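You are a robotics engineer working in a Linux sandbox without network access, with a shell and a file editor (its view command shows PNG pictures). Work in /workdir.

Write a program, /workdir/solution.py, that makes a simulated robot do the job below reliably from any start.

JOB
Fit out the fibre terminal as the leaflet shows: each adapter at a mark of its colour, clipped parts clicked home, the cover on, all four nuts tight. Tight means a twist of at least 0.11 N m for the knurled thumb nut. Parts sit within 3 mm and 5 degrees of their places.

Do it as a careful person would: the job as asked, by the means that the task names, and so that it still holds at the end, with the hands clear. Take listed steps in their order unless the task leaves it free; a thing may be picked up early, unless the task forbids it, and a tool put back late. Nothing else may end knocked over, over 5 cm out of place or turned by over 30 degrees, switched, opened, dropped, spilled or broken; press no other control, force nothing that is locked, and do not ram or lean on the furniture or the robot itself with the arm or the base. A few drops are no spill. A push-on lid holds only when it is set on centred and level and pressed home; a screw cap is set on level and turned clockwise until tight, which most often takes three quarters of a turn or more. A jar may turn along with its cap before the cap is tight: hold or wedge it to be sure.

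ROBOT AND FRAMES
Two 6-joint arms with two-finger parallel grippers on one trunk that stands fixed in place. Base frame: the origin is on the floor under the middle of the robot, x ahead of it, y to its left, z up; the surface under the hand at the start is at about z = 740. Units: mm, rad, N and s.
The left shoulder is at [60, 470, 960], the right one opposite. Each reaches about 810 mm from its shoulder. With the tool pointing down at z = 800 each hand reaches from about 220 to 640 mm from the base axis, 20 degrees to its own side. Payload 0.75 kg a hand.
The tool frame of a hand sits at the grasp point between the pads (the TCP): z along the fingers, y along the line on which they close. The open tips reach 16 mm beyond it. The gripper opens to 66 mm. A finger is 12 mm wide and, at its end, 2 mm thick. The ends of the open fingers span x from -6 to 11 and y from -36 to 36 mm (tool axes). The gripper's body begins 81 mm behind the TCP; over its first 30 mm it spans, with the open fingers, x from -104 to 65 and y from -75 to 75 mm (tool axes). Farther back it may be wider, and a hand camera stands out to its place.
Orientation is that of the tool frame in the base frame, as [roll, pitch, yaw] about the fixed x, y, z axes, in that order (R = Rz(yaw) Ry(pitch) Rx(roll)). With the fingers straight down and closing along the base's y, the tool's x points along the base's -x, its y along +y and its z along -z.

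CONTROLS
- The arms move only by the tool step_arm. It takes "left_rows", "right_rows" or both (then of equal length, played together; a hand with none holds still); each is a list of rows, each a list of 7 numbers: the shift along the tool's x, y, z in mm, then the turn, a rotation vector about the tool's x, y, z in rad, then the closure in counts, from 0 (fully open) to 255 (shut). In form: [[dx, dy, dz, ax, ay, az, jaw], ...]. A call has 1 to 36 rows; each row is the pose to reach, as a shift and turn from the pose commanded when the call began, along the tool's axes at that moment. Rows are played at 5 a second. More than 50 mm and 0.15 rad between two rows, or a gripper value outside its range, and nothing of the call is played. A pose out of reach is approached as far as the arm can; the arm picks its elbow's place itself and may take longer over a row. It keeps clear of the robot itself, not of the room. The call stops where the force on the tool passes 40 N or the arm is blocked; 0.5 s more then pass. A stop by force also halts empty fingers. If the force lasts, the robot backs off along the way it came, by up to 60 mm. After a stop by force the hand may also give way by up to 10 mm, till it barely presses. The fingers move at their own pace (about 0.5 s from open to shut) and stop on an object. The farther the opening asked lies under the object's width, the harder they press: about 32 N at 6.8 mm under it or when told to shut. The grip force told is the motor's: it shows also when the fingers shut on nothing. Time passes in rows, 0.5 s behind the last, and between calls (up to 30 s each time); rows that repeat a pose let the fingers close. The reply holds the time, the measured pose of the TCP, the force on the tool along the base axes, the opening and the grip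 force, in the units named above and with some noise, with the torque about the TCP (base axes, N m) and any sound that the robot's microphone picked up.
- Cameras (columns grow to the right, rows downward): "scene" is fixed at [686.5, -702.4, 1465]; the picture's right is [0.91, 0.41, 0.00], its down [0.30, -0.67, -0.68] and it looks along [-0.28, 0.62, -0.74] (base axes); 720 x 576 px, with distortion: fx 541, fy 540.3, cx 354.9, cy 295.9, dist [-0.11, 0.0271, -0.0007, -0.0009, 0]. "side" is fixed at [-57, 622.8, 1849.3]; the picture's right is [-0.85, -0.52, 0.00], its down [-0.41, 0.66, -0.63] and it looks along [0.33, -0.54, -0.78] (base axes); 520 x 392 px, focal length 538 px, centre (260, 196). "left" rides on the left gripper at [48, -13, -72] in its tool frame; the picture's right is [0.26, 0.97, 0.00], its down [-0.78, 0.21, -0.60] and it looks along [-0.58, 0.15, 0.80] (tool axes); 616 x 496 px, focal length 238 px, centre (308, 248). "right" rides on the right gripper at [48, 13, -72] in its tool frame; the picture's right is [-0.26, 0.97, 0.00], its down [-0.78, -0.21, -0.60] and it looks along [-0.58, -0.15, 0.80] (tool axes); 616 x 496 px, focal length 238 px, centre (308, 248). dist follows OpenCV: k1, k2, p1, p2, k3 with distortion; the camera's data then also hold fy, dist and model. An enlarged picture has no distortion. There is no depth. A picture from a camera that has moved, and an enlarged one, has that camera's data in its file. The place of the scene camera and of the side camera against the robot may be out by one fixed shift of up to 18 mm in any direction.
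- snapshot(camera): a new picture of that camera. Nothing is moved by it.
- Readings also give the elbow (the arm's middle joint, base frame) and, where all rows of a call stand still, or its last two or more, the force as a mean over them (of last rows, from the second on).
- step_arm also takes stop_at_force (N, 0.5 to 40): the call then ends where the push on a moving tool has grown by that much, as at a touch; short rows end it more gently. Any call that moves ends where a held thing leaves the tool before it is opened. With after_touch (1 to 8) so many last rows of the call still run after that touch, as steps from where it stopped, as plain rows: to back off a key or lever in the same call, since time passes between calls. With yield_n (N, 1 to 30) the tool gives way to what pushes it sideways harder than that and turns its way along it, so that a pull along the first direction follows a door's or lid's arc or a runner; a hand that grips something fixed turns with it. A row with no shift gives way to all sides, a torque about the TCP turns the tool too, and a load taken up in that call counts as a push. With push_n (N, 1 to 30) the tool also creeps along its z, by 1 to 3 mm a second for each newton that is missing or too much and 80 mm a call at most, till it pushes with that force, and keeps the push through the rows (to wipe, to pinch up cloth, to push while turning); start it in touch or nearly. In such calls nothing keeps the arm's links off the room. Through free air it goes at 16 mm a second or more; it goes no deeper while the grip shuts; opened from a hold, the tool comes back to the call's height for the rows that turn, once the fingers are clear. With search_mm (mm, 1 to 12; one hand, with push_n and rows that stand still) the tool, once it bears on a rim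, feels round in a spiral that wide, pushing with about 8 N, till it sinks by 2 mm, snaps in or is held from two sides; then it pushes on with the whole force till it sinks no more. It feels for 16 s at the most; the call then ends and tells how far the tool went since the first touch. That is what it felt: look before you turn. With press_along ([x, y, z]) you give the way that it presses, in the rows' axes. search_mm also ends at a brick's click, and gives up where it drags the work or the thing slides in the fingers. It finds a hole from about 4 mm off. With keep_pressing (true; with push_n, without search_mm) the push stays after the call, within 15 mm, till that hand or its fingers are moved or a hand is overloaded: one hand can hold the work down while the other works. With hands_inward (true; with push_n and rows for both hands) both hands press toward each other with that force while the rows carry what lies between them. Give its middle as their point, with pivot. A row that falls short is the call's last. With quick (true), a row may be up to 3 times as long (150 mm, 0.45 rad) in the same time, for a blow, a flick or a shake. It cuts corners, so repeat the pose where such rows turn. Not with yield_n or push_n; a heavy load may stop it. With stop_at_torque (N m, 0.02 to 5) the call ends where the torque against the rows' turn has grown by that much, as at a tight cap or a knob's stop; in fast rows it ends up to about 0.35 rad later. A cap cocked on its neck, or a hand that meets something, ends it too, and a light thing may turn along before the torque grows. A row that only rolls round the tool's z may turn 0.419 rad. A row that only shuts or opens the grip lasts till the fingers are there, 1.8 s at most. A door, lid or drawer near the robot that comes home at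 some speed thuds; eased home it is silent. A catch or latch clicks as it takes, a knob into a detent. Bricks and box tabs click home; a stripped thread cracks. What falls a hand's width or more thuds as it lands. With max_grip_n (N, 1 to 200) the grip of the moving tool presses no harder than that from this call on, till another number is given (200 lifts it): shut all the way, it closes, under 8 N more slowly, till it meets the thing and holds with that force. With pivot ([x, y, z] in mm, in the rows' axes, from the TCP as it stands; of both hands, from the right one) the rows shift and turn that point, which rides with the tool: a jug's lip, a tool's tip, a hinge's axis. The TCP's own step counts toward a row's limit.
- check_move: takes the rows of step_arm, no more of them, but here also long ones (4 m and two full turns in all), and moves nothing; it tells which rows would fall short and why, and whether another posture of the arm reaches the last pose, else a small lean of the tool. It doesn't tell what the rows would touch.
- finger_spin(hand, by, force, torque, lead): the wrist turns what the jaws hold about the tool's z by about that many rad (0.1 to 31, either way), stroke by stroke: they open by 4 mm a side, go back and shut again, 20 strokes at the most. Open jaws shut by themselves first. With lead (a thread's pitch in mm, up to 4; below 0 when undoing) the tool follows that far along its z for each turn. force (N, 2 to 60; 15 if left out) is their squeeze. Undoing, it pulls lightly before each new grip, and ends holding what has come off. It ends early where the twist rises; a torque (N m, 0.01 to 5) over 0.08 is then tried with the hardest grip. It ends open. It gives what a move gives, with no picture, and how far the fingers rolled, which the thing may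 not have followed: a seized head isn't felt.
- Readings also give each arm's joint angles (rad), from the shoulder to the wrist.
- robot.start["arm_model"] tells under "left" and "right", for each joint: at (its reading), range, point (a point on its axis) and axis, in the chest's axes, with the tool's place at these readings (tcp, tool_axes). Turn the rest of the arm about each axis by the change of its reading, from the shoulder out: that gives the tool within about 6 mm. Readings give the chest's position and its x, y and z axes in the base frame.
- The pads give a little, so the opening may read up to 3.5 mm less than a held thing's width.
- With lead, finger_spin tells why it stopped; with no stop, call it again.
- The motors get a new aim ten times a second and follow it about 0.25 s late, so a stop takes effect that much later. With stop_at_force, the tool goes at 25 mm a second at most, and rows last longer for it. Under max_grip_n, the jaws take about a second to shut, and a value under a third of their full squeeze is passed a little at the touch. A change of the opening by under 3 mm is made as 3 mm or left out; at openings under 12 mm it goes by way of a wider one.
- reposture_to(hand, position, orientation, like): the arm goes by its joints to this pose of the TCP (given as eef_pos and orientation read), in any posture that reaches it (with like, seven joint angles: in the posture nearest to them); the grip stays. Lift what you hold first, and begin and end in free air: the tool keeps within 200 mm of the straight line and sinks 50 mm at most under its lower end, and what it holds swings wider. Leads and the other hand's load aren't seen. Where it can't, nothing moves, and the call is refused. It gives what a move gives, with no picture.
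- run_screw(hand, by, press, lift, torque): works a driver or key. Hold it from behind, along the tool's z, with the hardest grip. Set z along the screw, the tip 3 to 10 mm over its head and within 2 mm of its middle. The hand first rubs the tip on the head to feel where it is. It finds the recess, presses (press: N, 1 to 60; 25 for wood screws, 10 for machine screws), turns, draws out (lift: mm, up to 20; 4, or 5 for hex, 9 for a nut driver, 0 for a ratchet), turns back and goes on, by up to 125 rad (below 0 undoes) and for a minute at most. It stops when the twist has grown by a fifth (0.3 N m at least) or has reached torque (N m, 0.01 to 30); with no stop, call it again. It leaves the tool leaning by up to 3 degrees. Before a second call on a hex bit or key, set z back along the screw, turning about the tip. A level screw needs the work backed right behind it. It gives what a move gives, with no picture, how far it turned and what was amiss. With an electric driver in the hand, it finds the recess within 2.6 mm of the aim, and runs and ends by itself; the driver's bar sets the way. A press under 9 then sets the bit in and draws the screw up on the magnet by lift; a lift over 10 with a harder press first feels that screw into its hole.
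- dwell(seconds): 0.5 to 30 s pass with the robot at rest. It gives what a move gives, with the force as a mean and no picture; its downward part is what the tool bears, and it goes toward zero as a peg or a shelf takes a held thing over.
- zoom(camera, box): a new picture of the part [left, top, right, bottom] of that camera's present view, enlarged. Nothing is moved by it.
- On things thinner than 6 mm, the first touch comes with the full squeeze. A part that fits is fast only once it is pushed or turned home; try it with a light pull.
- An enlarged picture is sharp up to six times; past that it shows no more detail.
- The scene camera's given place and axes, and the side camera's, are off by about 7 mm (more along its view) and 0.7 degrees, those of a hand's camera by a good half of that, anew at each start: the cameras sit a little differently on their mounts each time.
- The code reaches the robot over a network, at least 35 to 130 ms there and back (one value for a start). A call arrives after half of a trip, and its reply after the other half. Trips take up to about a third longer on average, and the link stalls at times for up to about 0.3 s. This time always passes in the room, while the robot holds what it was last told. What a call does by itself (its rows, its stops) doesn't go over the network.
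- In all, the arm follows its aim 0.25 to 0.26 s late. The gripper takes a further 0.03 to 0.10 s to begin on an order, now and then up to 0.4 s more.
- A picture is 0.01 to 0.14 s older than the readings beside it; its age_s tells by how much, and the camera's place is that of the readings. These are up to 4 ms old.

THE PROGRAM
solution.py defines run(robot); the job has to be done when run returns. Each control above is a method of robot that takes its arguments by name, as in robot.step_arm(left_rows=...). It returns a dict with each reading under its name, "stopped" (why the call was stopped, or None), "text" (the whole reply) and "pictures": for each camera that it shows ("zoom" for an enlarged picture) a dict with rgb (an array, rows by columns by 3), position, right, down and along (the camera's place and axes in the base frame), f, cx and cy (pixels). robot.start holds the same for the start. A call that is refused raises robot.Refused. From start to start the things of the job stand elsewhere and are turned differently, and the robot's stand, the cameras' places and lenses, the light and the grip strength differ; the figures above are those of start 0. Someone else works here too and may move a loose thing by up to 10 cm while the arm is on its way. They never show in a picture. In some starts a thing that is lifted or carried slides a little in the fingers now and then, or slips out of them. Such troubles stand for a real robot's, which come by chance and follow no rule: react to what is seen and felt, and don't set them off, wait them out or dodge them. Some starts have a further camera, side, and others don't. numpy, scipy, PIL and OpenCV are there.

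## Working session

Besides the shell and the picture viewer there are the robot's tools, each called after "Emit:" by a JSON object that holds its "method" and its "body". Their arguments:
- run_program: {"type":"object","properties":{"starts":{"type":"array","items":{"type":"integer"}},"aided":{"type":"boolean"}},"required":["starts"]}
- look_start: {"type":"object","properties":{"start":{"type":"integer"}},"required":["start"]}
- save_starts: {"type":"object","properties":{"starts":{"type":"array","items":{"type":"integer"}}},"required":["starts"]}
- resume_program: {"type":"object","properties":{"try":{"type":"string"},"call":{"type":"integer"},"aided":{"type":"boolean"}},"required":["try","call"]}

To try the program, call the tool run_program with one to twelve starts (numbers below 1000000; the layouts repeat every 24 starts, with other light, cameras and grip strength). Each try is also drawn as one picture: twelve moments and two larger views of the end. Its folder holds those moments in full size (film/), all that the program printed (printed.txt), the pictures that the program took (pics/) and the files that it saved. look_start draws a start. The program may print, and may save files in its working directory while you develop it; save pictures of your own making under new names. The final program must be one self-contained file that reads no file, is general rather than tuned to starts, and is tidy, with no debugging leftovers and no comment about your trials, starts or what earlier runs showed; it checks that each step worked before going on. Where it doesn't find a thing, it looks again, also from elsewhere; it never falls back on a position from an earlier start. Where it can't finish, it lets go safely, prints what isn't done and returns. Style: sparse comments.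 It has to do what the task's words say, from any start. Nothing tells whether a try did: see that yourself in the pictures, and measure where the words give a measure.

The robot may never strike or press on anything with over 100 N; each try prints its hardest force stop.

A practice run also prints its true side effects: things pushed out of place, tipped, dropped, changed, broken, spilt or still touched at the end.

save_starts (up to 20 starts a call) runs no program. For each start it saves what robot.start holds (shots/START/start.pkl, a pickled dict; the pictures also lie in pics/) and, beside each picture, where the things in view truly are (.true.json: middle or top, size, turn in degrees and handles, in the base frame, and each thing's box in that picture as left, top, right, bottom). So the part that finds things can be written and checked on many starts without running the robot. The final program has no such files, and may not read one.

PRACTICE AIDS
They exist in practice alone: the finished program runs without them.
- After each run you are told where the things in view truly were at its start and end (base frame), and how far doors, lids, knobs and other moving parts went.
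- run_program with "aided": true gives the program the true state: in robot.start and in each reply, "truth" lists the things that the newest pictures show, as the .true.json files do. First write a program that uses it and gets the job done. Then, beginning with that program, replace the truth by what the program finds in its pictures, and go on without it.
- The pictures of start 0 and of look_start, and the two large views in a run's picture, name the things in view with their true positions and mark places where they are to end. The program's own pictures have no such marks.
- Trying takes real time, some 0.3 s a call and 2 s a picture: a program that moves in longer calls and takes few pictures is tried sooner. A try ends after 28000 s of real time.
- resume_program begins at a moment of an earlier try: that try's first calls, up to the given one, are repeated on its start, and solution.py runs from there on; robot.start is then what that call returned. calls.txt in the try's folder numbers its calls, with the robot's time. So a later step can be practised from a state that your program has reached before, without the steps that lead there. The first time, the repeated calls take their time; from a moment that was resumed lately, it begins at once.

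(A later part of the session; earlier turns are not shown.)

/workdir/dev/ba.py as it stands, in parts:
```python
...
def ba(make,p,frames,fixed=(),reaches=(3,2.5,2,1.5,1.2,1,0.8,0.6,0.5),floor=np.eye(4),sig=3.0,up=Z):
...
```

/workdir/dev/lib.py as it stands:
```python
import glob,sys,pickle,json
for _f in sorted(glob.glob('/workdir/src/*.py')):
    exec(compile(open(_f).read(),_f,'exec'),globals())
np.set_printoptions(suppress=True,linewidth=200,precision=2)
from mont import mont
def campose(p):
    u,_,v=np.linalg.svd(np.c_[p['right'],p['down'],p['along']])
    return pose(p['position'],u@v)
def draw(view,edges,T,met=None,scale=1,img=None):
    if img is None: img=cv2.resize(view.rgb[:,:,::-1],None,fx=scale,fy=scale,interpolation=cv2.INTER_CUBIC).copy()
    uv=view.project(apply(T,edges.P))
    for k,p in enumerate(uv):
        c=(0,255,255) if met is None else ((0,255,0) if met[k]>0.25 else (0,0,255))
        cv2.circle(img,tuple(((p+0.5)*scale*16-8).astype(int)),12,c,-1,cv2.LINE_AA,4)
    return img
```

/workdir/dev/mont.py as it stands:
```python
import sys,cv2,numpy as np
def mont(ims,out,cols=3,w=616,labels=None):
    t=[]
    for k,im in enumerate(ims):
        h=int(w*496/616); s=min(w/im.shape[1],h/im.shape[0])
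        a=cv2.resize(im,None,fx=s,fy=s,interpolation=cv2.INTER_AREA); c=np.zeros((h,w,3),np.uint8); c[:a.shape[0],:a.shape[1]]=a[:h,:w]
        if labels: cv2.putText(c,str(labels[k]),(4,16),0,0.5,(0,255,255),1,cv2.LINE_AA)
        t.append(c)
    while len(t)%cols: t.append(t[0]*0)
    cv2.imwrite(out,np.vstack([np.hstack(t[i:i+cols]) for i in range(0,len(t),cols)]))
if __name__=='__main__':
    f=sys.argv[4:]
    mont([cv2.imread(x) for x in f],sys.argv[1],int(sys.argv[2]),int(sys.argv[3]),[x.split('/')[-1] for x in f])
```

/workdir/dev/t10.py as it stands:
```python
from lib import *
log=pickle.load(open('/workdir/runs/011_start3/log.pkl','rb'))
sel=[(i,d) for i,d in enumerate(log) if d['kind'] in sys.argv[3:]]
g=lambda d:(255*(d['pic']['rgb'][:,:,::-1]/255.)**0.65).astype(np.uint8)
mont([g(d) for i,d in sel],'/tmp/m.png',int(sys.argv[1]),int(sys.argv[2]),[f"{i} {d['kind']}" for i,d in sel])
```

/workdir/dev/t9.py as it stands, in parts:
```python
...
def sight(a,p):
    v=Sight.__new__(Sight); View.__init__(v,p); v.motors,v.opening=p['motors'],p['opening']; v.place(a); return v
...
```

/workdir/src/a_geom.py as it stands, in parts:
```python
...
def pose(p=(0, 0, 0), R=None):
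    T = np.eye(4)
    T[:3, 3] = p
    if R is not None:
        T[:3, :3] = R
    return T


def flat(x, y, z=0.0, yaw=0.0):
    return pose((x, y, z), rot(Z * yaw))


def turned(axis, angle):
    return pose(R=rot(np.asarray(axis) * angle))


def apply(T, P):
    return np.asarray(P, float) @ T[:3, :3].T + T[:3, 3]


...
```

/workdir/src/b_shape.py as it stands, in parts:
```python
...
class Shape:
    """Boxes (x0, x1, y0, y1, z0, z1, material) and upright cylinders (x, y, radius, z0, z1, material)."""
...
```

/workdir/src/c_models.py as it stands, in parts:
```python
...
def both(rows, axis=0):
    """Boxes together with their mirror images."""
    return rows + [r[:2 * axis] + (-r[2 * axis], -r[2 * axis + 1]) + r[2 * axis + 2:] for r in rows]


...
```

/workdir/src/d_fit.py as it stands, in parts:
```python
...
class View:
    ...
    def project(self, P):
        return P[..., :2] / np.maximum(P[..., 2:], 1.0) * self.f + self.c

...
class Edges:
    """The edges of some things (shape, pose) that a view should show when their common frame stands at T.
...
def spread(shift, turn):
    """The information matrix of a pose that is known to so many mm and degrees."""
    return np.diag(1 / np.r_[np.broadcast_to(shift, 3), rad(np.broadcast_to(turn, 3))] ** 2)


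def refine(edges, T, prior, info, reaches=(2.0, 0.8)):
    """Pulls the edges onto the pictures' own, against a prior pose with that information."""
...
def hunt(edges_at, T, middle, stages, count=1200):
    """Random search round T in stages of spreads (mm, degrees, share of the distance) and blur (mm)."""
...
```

View /tmp/m1.png

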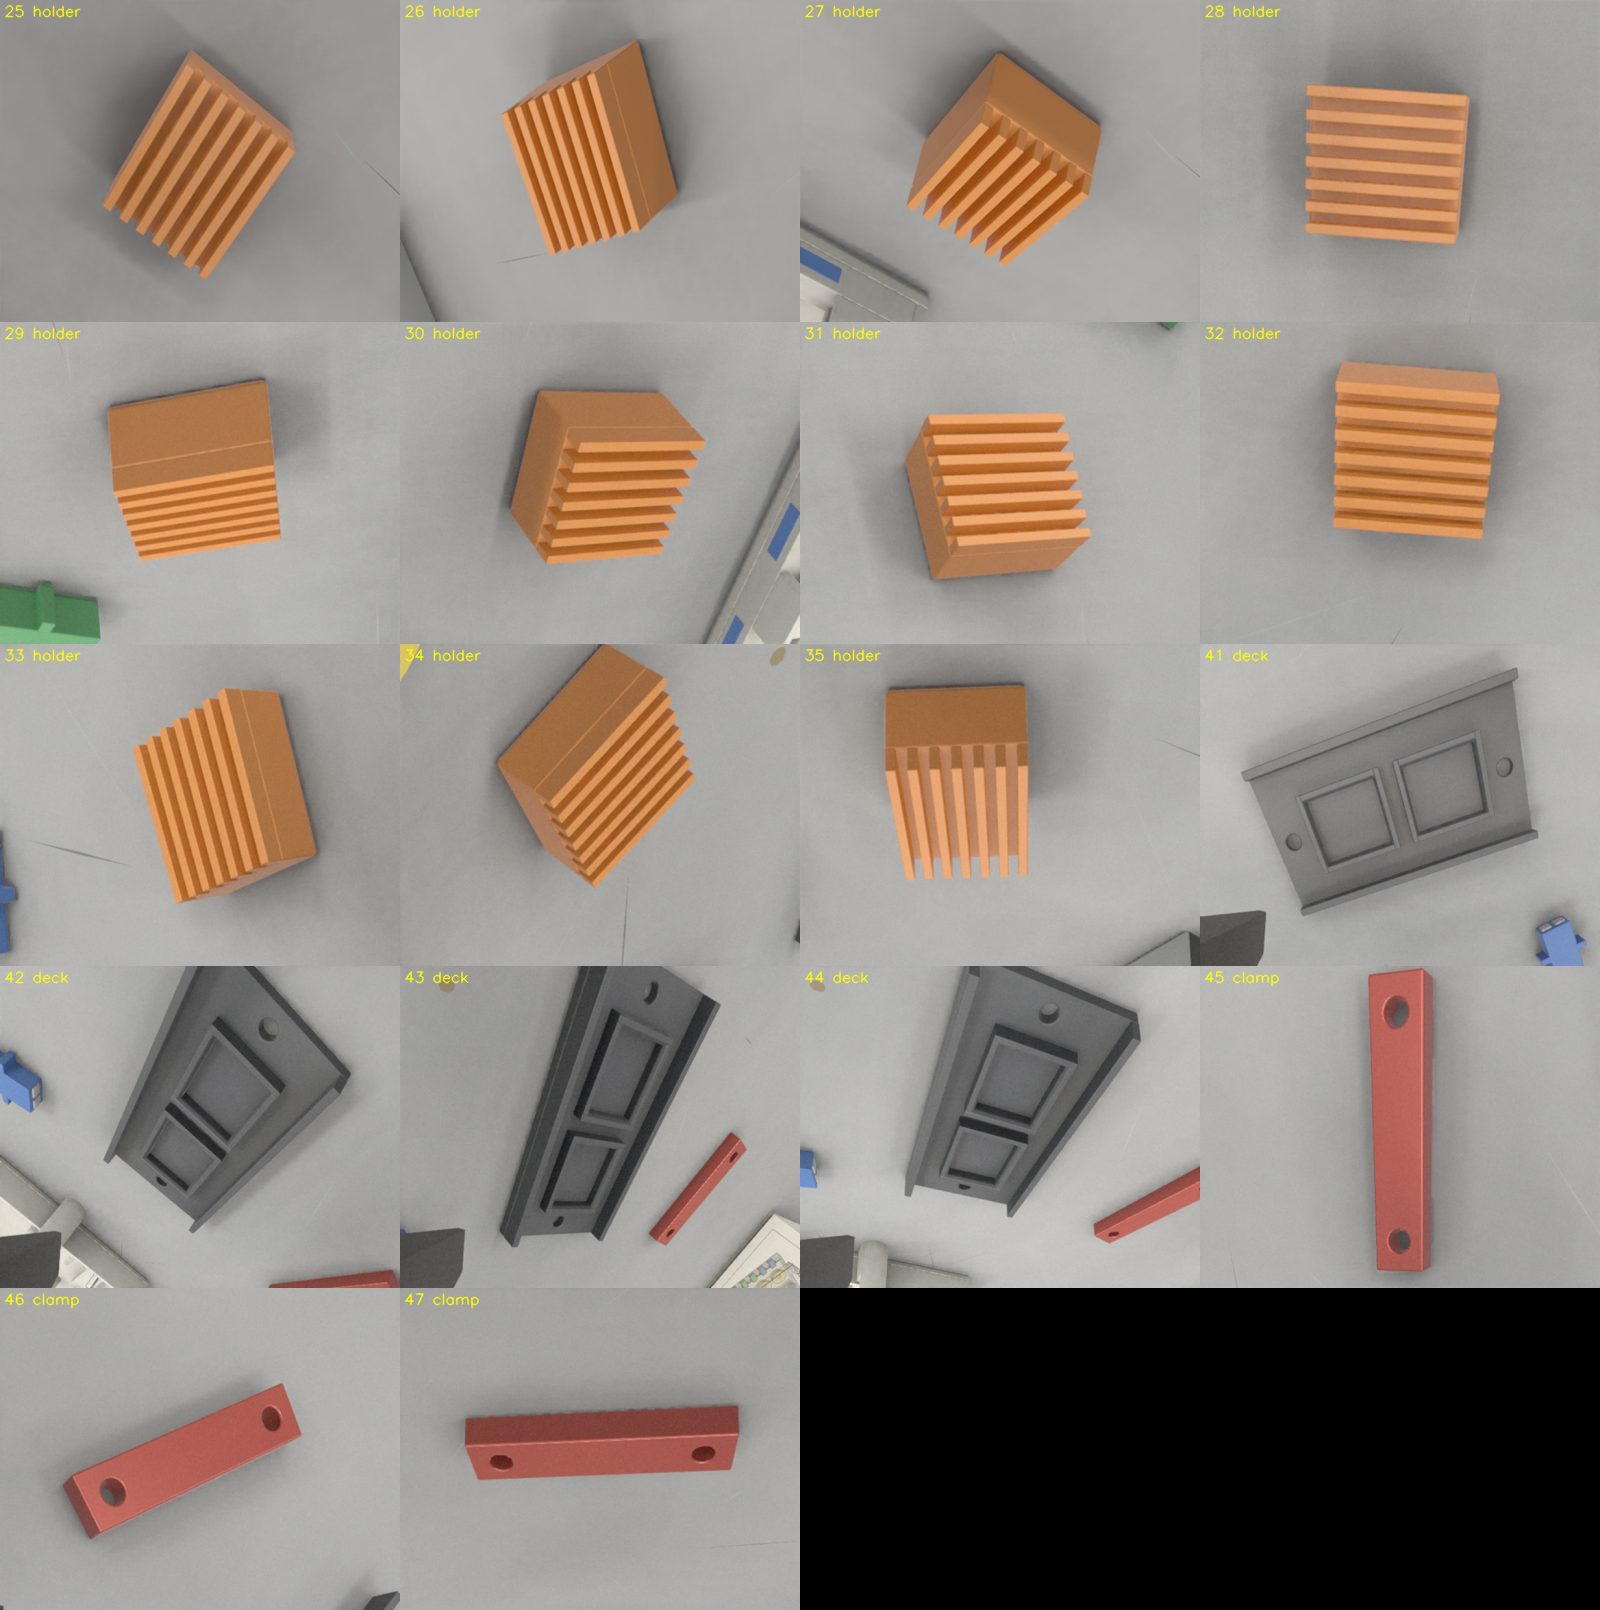

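View /tmp/m2.png

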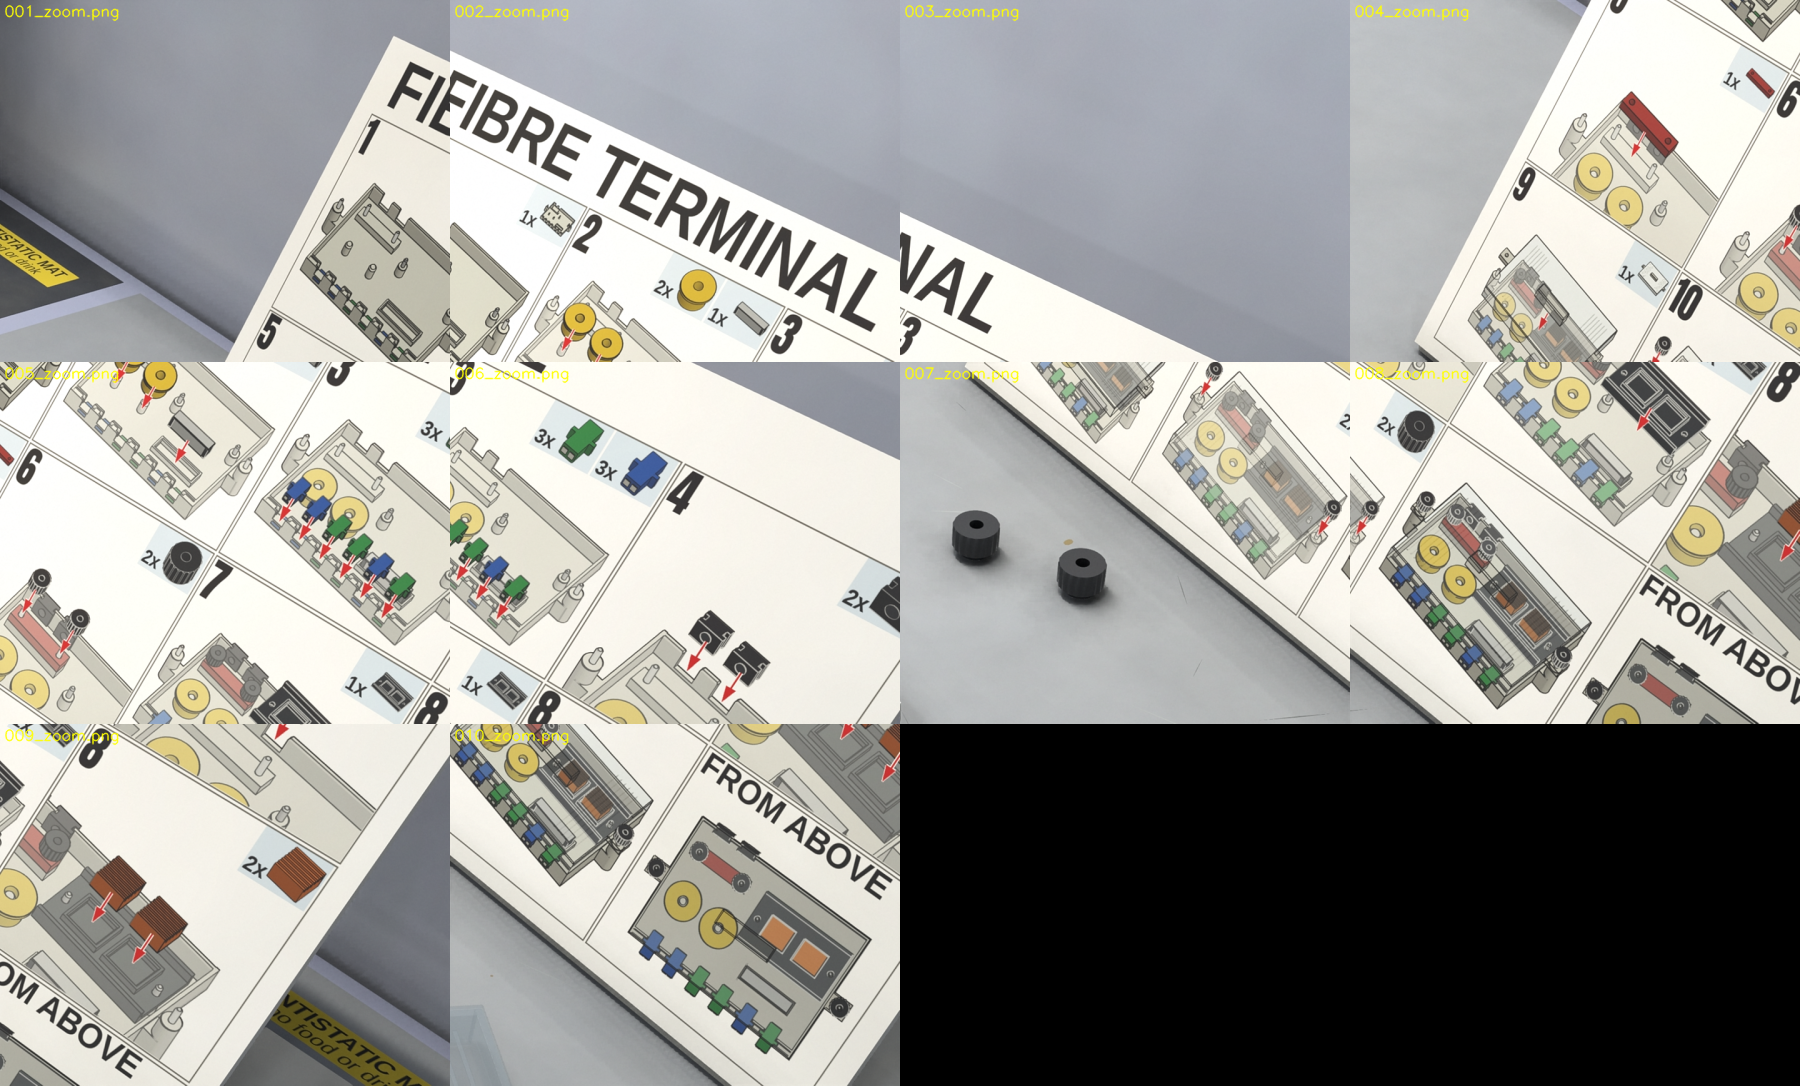

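```bash
cd /workdir/dev && python3 -c "
import cv2,numpy as np,pickle
a=cv2.imread('../runs/003_start11/pics/006_zoom.png'); print(a.shape)
h,w=a.shape[:2]
c=a[int(h*.62):int(h*.98),int(w*.45):int(w*.78)]
c=(255*(c/255.)**0.6).astype(np.uint8)
log=pickle.load(open('/workdir/runs/011_start3/log.pkl','rb'))
from mont import mont
g=lambda d:(255*np.clip(d['pic']['rgb'][130:400,170:470,::-1]/90.,0,1)**0.8).astype(np.uint8)
b=cv2.imread('../runs/003_start11/pics/009_zoom.png')[int(h*.3):int(h*.7),int(w*.15):int(w*.55)]
mont([c,b]+[g(log[i]) for i in (4,5,6,7)],'/tmp/m.png',3,560)
"
```

```text
(579, 720, 3)
```

View /tmp/m.png

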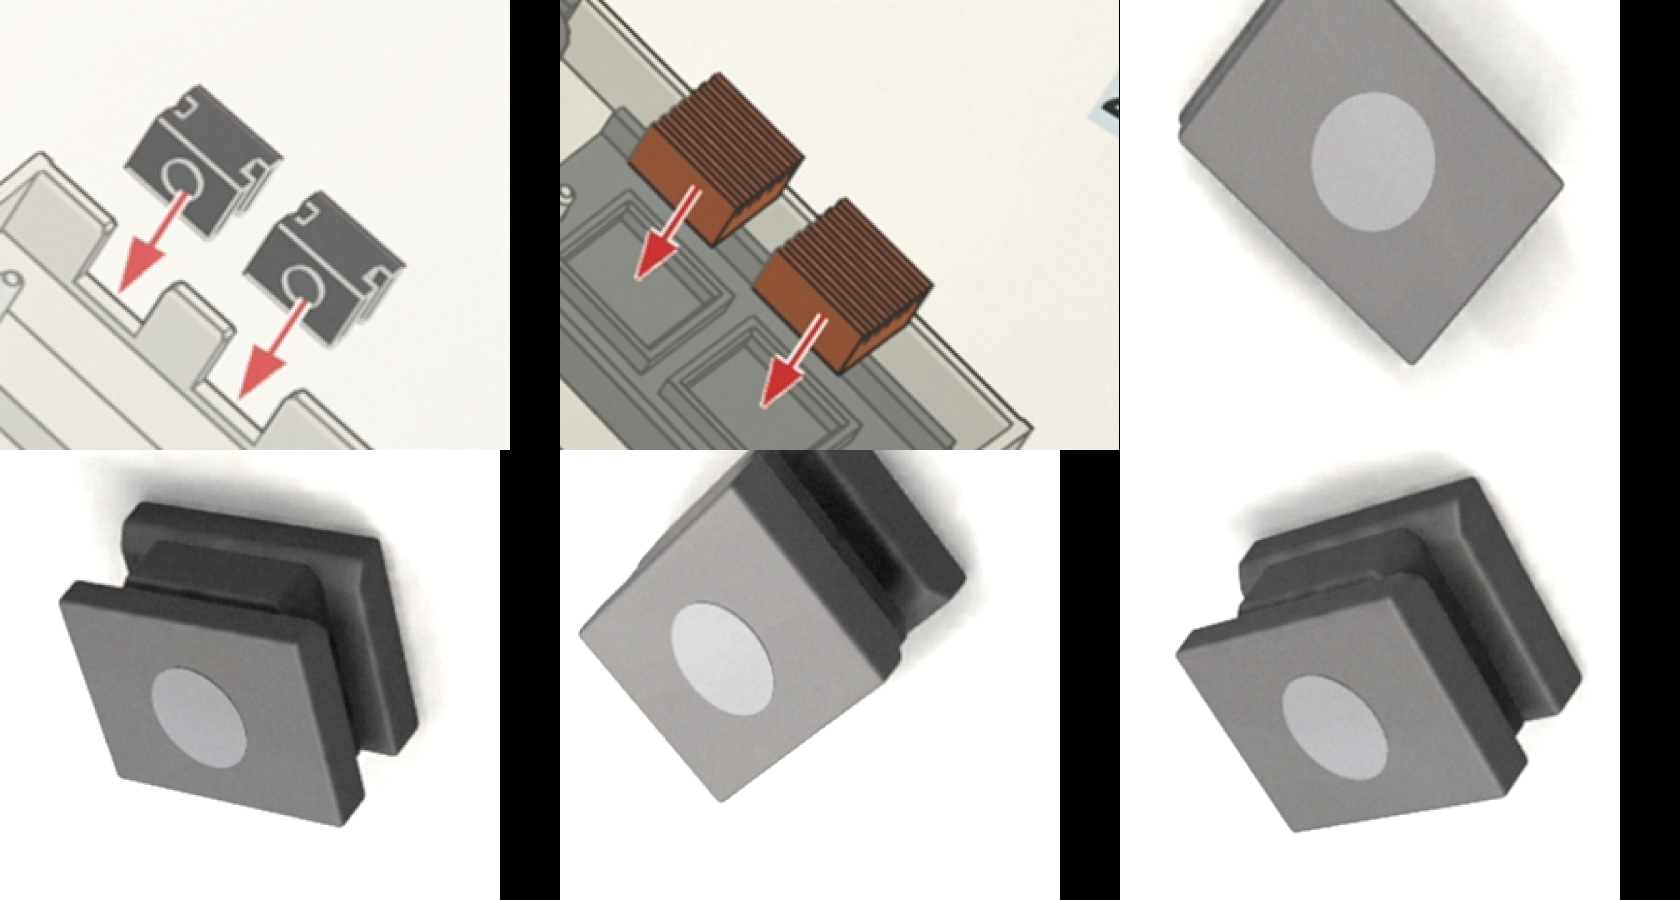

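```bash
cd /workdir/dev && cat > t11.py <<'EOF'
from ba import *
from t9 import sight
L,R,W=pickle.load(open('cal10b.pkl','rb'))[3]
log=pickle.load(open('/workdir/runs/011_start3/log.pkl','rb'))
arm={'left':L,'right':R}
V=lambda i: sight(arm[log[i]['hand']],log[i]['pic'])
def frames(idx,P,shape,floor,yaws=(0,),stages=((2,(0.1,0.1,6),0.002,1.2),(0.8,(0.1,0.1,2),0.002,0.5))):
    """P: pose of the table frame under the part; floor: table's pose in the part's frame"""
    best=None
    for y in yaws:
        out=[]
        for i in idx:
            v=V(i); T0=inv(v.camera)@P@turned(Z,y)@inv(floor)
            e=lambda T:Edges(v,[(shape,HERE)],T,floor=floor,up=floor[:3,2])
            T=T0
            for sh,tu,de,bl in stages:
                up=np.abs(floor[:3,2]); T=hunt(e,T,shape.centre,[((1-up)*sh+0.1,up*tu[2]+0.1,de,bl)])
            info=spread((1-up)*5+up*0.7,up*10+0.3)
            f=refine([e(T)],T,T0,info,(1.5,0.8))
            out.append(dict(views=[v],T=f.T,prior=T0,info=info,sup=f.support))
        s=np.mean([f['sup'] for f in out])
        if best is None or s>best[0]: best=(s,out,y)
    print('yaw',np.degrees(best[2]),[round(f['sup'],2) for f in best[1]])
    return best[1]
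def show(fr,shape,floor):
    ims=[]
    for f in fr:
        v=f['views'][0]; e=Edges(v,[(shape,HERE)],f['T'],floor=floor,up=floor[:3,2]); g=refine([e],f['T'],f['T'],spread(.01,.01),(0.6,))
        img=(255*(v.rgb[:,:,::-1]/255.)**0.6).astype(np.uint8).copy(); im=draw(v,e,f['T'],g.met,img=img)
        uv=v.project(apply(f['T'],shape.corners)); a=np.maximum(uv.min(0)-15,0).astype(int); b=(uv.max(0)+15).astype(int); ims.append(im[a[1]:b[1],a[0]:b[0]])
    return ims
ims=[]
def go(make,p,idx,P,floor=HERE,yaws=(0,),reaches=(1.5,1.2,1,0.8,0.6,0.5,0.4,0.4),fixed=()):
    fr=frames(idx,P,make(p),floor,yaws); p=ba(make,p,fr,reaches=reaches,floor=floor,up=floor[:3,2],sig=1.5,fixed=fixed)
    ims.extend(show(fr,make(p),floor)); return p,fr
def adapter(p):
    w,l,h,f,t=p['w'],p['l'],p['h'],p['f'],p['t']
    return Shape([(-w,w,-l,l,0,h,GREEN),(-f,f,-t,t,p['f0'],p['f1'],GREEN)]+both(both([(p['p0'],p['p1'],l-1,p['l2'],p['z0'],p['z1'],WHITE)]),1))
def grommet(p):
    return Shape(both([(-p['w'],p['w'],p['t0'],p['t1'],0,p['h'],BLACK)],1)+[(-p['c'],p['c'],-p['t0'],p['t0'],p['c0'],p['c1'],BLACK)])
def nut(p):
    return Shape(cyls=[(0,0,p['r'],p['z0'],p['h'],BLACK),(0,0,p['r0'],0,p['z0'],BLACK),(0,0,p['ri'],p['h'],p['h']+.05,HOLE)])
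def holder(p):
    l,w=p['l'],p['w']
    return Shape([(-l,l,-w,w,0,p['b'],ORANGE)]+[(-l,l,y-p['t'],y+p['t'],p['b'],p['h'],ORANGE) for y in np.arange(-3,4)*(w-p['t'])/3])
if __name__=='__main__':
    go(adapter,dict(w=6.5,l=13,h=9.5,f=10.5,t=1.3,f0=0.1,f1=9.4,p0=0.7,p1=5.3,l2=13.4,z0=2.4,z1=7.2),range(0,4),flat(344,-241,740,rad(29)))
    lying=pose((0,-5.5,7.5),rot(-X*PI/2))
    go(grommet,dict(w=10.5,t0=2.5,t1=5.5,h=15,c=7.5,c0=3,c1=14.9),range(4,8),flat(324,-354,740,rad(104)),lying,yaws=(0,PI))
    go(nut,dict(r=9.3,z0=3,h=14,r0=7,ri=2.8),range(8,11),flat(620,-187,740))
    go(holder,dict(l=13,w=12,b=11,h=16,t=0.9),range(25,32),flat(340,-87,740),yaws=rad(np.arange(0,180,15)))
    mont(ims,'/tmp/m.png',5,330)
EOF
time python3 t11.py
```

```text
yaw 0.0 [0.79, 0.91, 0.9, 0.88]
w=6.42(0.04) l=13.41(0.06) h=9.90(0.10) f=10.40(0.06) t=1.45(0.06) f0=0.26(0.17) f1=9.85(0.12) p0=0.76(0.09) p1=5.44(0.09) l2=13.62(0.08) z0=2.44(0.15) z1=7.63(0.15)
support [0.81 0.94 0.95 0.93]
yaw 180.0 [0.99, 0.89, 0.94, 0.91]
w=10.45(0.05) t0=2.25(0.07) t1=5.42(0.05) h=14.92(0.06) c=7.17(0.15) c0=3.04(0.29) c1=14.73(0.14)
support [0.99 0.91 0.98 0.92]
yaw 0.0 [0.83, 0.83, 0.81]
r=9.24(0.05) z0=3.69(0.40) h=13.42(0.36) r0=6.15(0.44) ri=2.79(0.09)
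support [0.9  0.94 0.96]
yaw 165.0 [0.59, 0.72, 0.81, 0.56, 0.94, 0.83, 0.65]
l=12.95(0.03) w=11.00(0.03) b=10.65(0.11) h=14.73(0.07) t=0.80(0.01)
support [0.92 0.97 0.99 0.99 1.   0.98 0.98]
real	0m25.845s
user	0m25.674s
sys	0m2.363s
```

View /tmp/m.png

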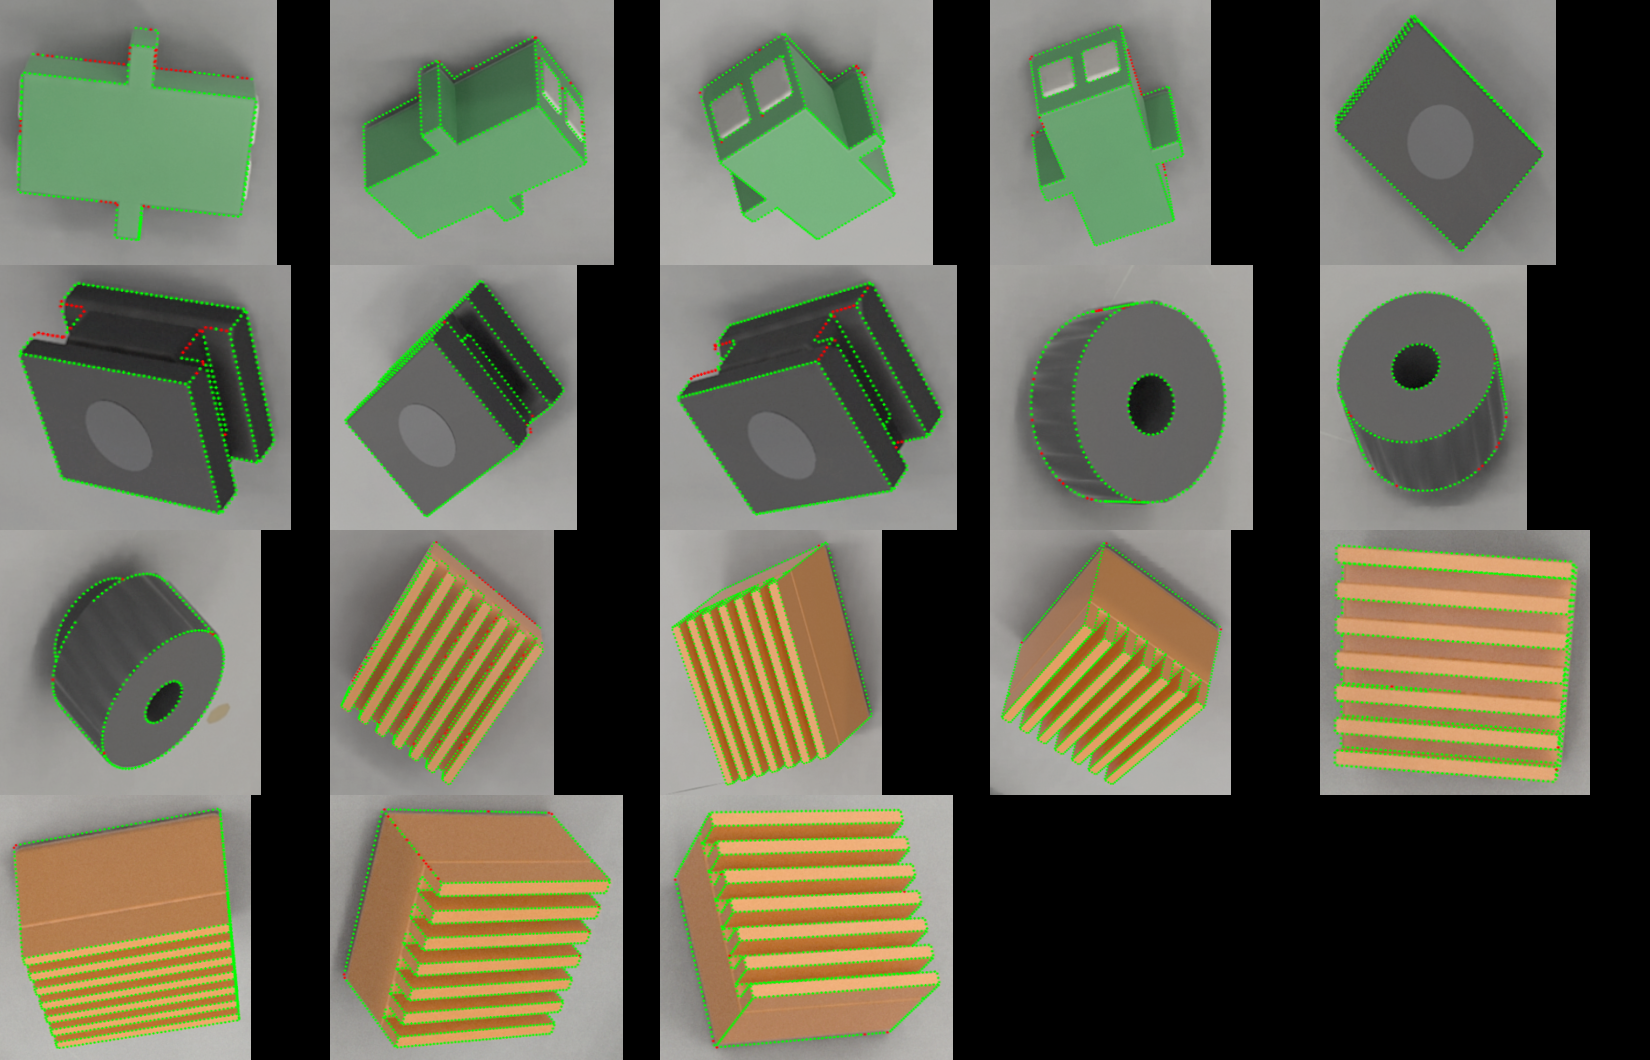

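```bash
cd /workdir/dev && cat > t12.py <<'EOF'
from t11 import *
def spool(p):
    return Shape(cyls=[(0,0,p['r'],p['z0'],p['h'],YELLOW),(0,0,p['r0'],0,p['z0'],YELLOW),(0,0,p['ri'],p['h'],p['h']+.05,HOLE)])
def deck(p):
    l,w,t=p['l'],p['w'],p['t']
    fr=both([(p['a0'],p['a1'],p['b0'],p['b1'],0,p['f'],SLATE)],1)+[(p['a0'],p['a0']+p['k'],-p['b1'],p['b1'],0,p['f'],SLATE),(p['a1']-p['k'],p['a1'],-p['b1'],p['b1'],0,p['f'],SLATE)]
    return Shape([(-l,l,-w,w,0,t,SLATE)]+both([(-l,l,p['w0'],w,0,p['h'],SLATE)],1)+both(fr),[(s*p['x'],0,p['r'],t,t+.05,UNKNOWN) for s in(-1,1)])
def clamp(p):
    return Shape([(-p['l'],p['l'],-p['w'],p['w'],0,p['h'],RED)],[(s*p['x'],0,p['r'],p['h'],p['h']+.05,HOLE) for s in(-1,1)])
def splitter(p):
    return Shape([(-p['l'],p['l'],-p['w'],p['w'],0,p['h'],STEEL)])
def cover(p):
    l,w=p['l'],p['w']
    return Shape([(-l,l,-w,w,0,p['h'],GLASS),(-p['hl'],p['hl'],-p['hw'],p['hw'],p['h'],p['hh'],WHITE)]+both([(p['t0'],p['t1'],-p['tw'],p['tw'],p['z0'],p['z1'],WHITE)]),[(s*p['x'],0,p['r'],p['z1'],p['z1']+.05,HOLE) for s in(-1,1)])
go(spool,dict(r=19.3,z0=14,h=17,r0=16,ri=5.3),range(38,41),flat(385,131,740))
go(deck,dict(l=50,w=27,t=3,w0=24,h=11,a0=2,a1=32.5,b0=11.3,b1=13.3,k=2,f=7,x=43,r=3),range(41,45),flat(483,61,740,rad(96)))
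go(clamp,dict(l=34,w=7,h=8,x=26,r=3),range(45,48),flat(581,45,740,rad(78)))
go(splitter,dict(l=28,w=6,h=15),[22,23,24,36,37],flat(326,-12,740,rad(-2)),pose((0,-6,7.5),rot(-X*PI/2)))
mont(ims,'/tmp/m.png',4,400)
EOF
time python3 t12.py; python3 t10.py 4 420 cover tab handle; cp /tmp/m.png /tmp/m2.png; python3 t12.py >/dev/null
```

```text
yaw 0.0 [1.0, 0.92, 0.91]
r=19.38(0.06) z0=14.39(0.13) h=16.67(0.12) r0=15.62(0.09) ri=5.18(0.05)
support [1.   0.97 0.93]
yaw 0.0 [0.83, 0.76, 0.76, 0.78]
l=49.72(0.13) w=26.89(0.07) t=3.64(0.13) w0=24.00(0.07) h=10.40(0.11) a0=1.87(0.09) a1=33.51(0.13) b0=12.36(0.07) b1=12.41(0.07) k=1.87(0.11) f=6.39(0.10) x=41.93(0.20) r=2.81(0.13)
support [0.96 0.88 0.9  0.78]
yaw 0.0 [0.98, 0.98, 0.85]
l=33.56(0.11) w=6.79(0.04) h=7.47(0.09) x=25.79(0.10) r=3.05(0.05)
support [0.98 0.97 1.  ]
yaw 0.0 [0.72, 0.95, 0.78, 0.93, 0.91]
l=28.00(0.09) w=5.90(0.04) h=14.16(0.08)
support [0.87 0.98 0.95 0.95 0.91]
real	0m5.816s
user	0m5.537s
sys	0m0.799s
```

View /tmp/m.png

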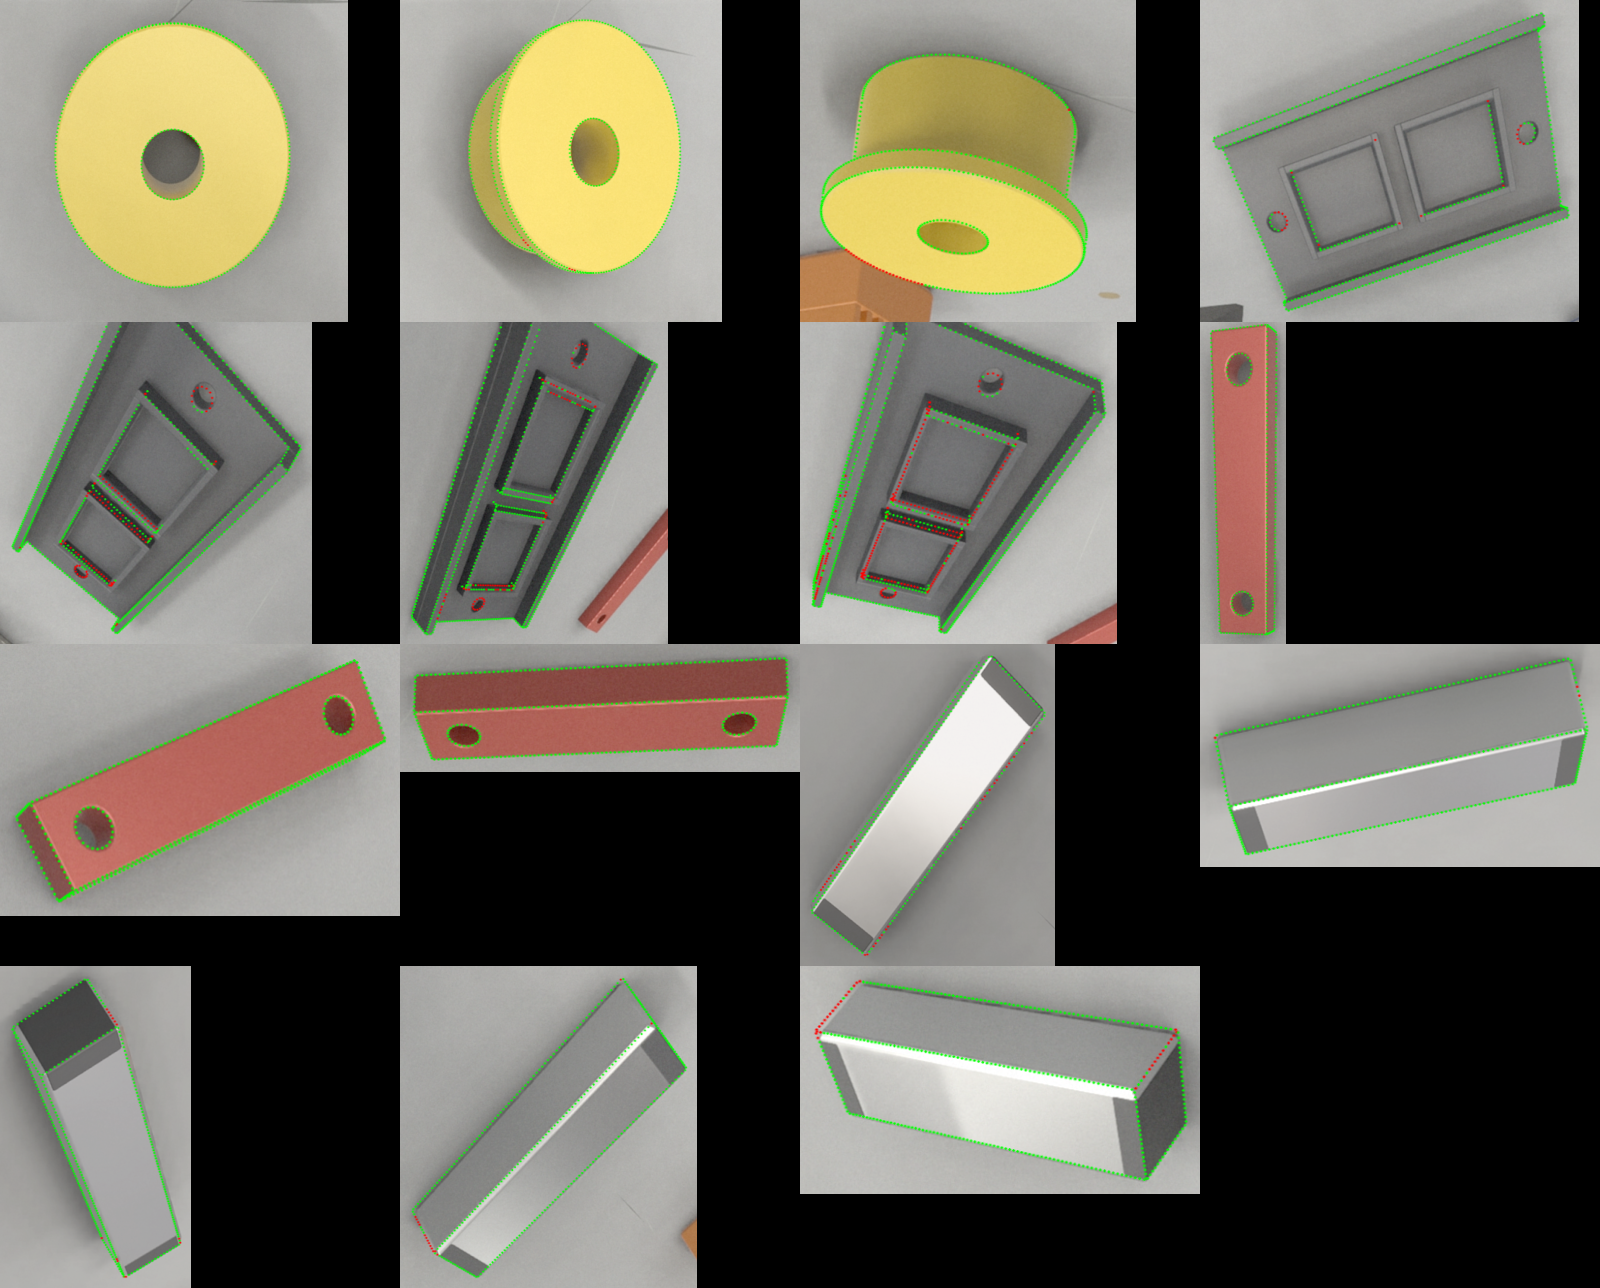

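View /tmp/m2.png

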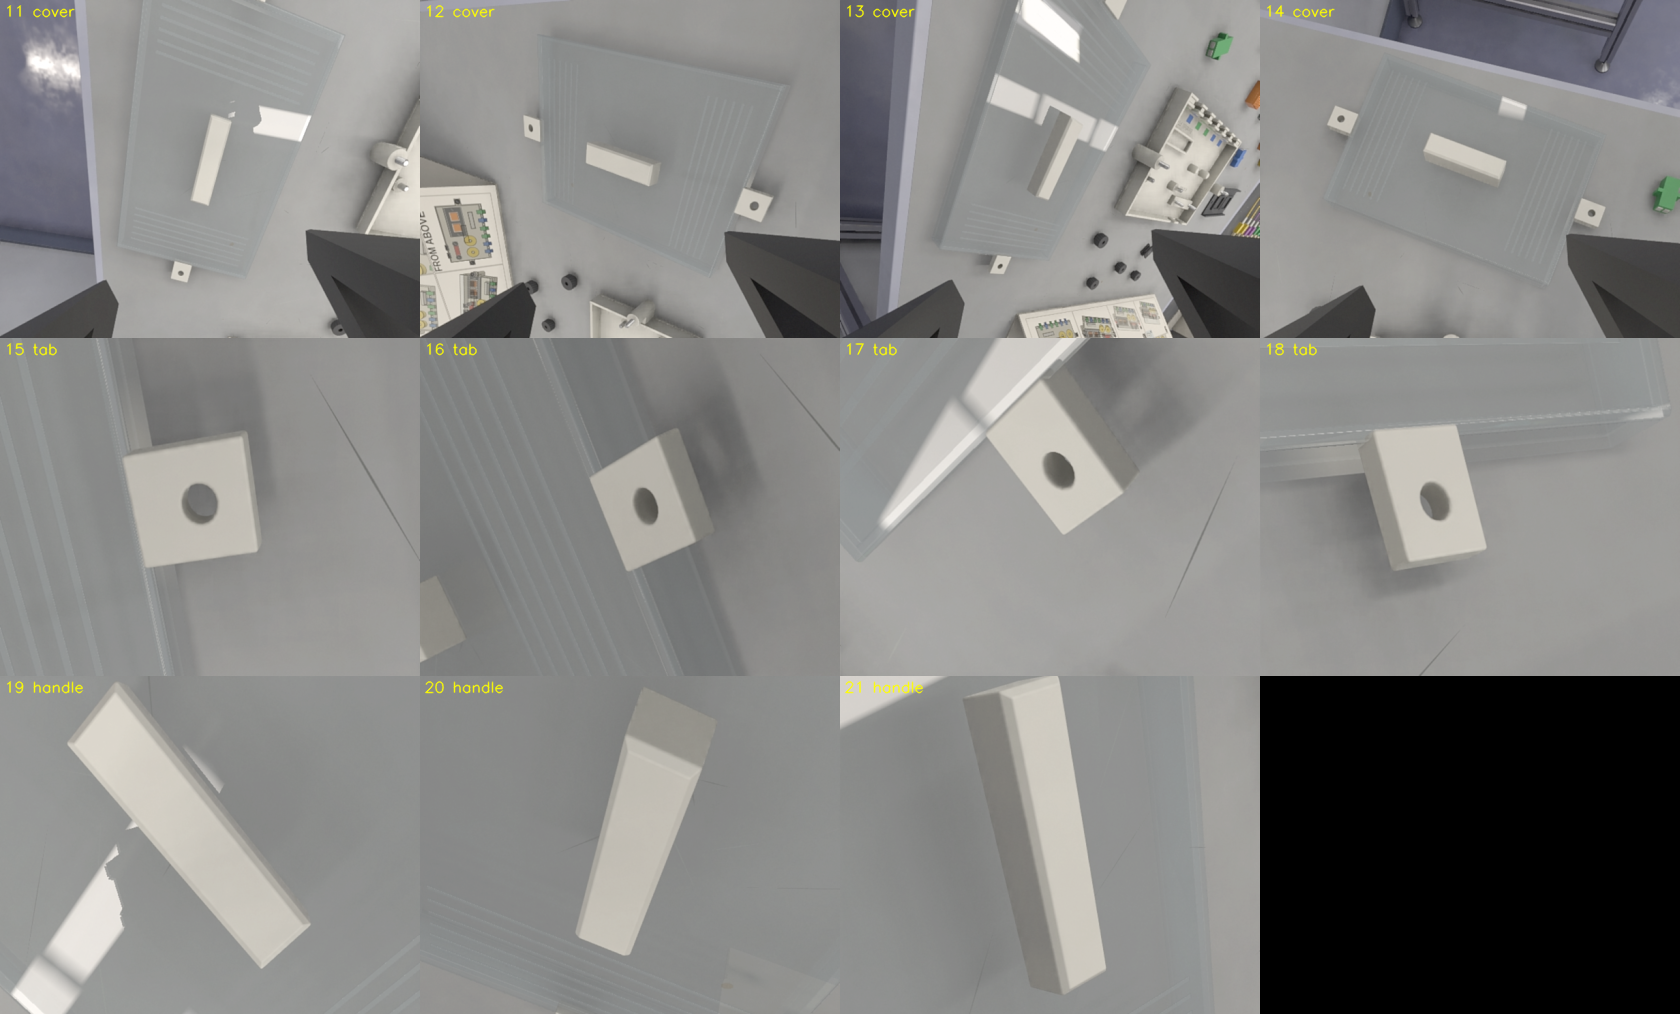

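```bash
cd /workdir/dev && cat > t13.py <<'EOF'
from t11 import *
def deck(p):
    l,w,t=p['l'],p['w'],p['t']; c,a,b,k=p['c'],p['a'],p['b'],2.0
    fr=both([(c-a-k,c+a+k,b,b+k,0,p['f'],SLATE)],1)+[(c-a-k,c-a,-b-k,b+k,0,p['f'],SLATE),(c+a,c+a+k,-b-k,b+k,0,p['f'],SLATE)]
    return Shape([(-l,l,-w,w,0,t,SLATE)]+both([(-l,l,p['w0'],w,0,p['h'],SLATE)],1)+both(fr),[(s*p['x'],0,p['r'],t,t+.05,STEEL) for s in(-1,1)])
def cover(p):
    l,w=p['l'],p['w']
    return Shape([(-l,l,-w,w,p['h']-.05,p['h'],GLASS),(-p['hl'],p['hl'],-p['hw'],p['hw'],p['h'],p['hh'],WHITE)]+both([(p['t0'],p['t1'],-p['tw'],p['tw'],p['z0'],p['z1'],WHITE)]),[(s*p['x'],0,p['r'],p['z1'],p['z1']+.05,HOLE) for s in(-1,1)])
go(deck,dict(l=50,w=27,t=3.7,w0=24,h=10.6,c=18,a=13.6,b=11.6,f=8,x=43,r=3),range(41,45),flat(483,61,740,rad(96)),reaches=(1.2,1,0.8,0.6,0.5,0.5,0.5))
go(cover,dict(l=100,w=68,h=19,hl=28,hw=6,hh=33.5,t0=100,t1=120,tw=9,z0=13,z1=18,x=111,r=3.2),range(11,22),flat(486,-431,740,rad(173)),reaches=(3,2.5,2,1.5,1.2,1,0.8,0.6,0.5))
mont(ims,'/tmp/m.png',4,400)
EOF
time python3 t13.py
```

```text
yaw 0.0 [0.88, 0.79, 0.87, 0.81]
l=49.78(0.13) w=26.88(0.07) t=3.58(0.12) w0=23.99(0.07) h=10.41(0.10) c=17.97(0.06) a=13.21(0.05) b=12.18(0.05) f=8.39(0.10) x=42.93(0.17) r=2.85(0.10)
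support [0.97 0.95 0.94 0.92]
yaw 0.0 [0.64, 0.56, 0.62, 0.52, 0.83, 0.76, 0.84, 0.78, 0.65, 0.55, 0.53]
l=98.75(0.28) w=67.30(0.21) h=18.24(0.56) hl=31.54(0.13) hw=8.03(0.05) hh=31.17(0.53) t0=98.72(0.28) t1=119.56(0.34) tw=8.96(0.05) z0=12.92(0.60) z1=18.25(0.57) x=110.63(0.32) r=3.09(0.05)
support [0.89 0.8  0.6  0.85 0.98 0.95 0.96 0.96 0.68 0.88 0.89]
real	0m5.299s
user	0m5.185s
sys	0m0.645s
```

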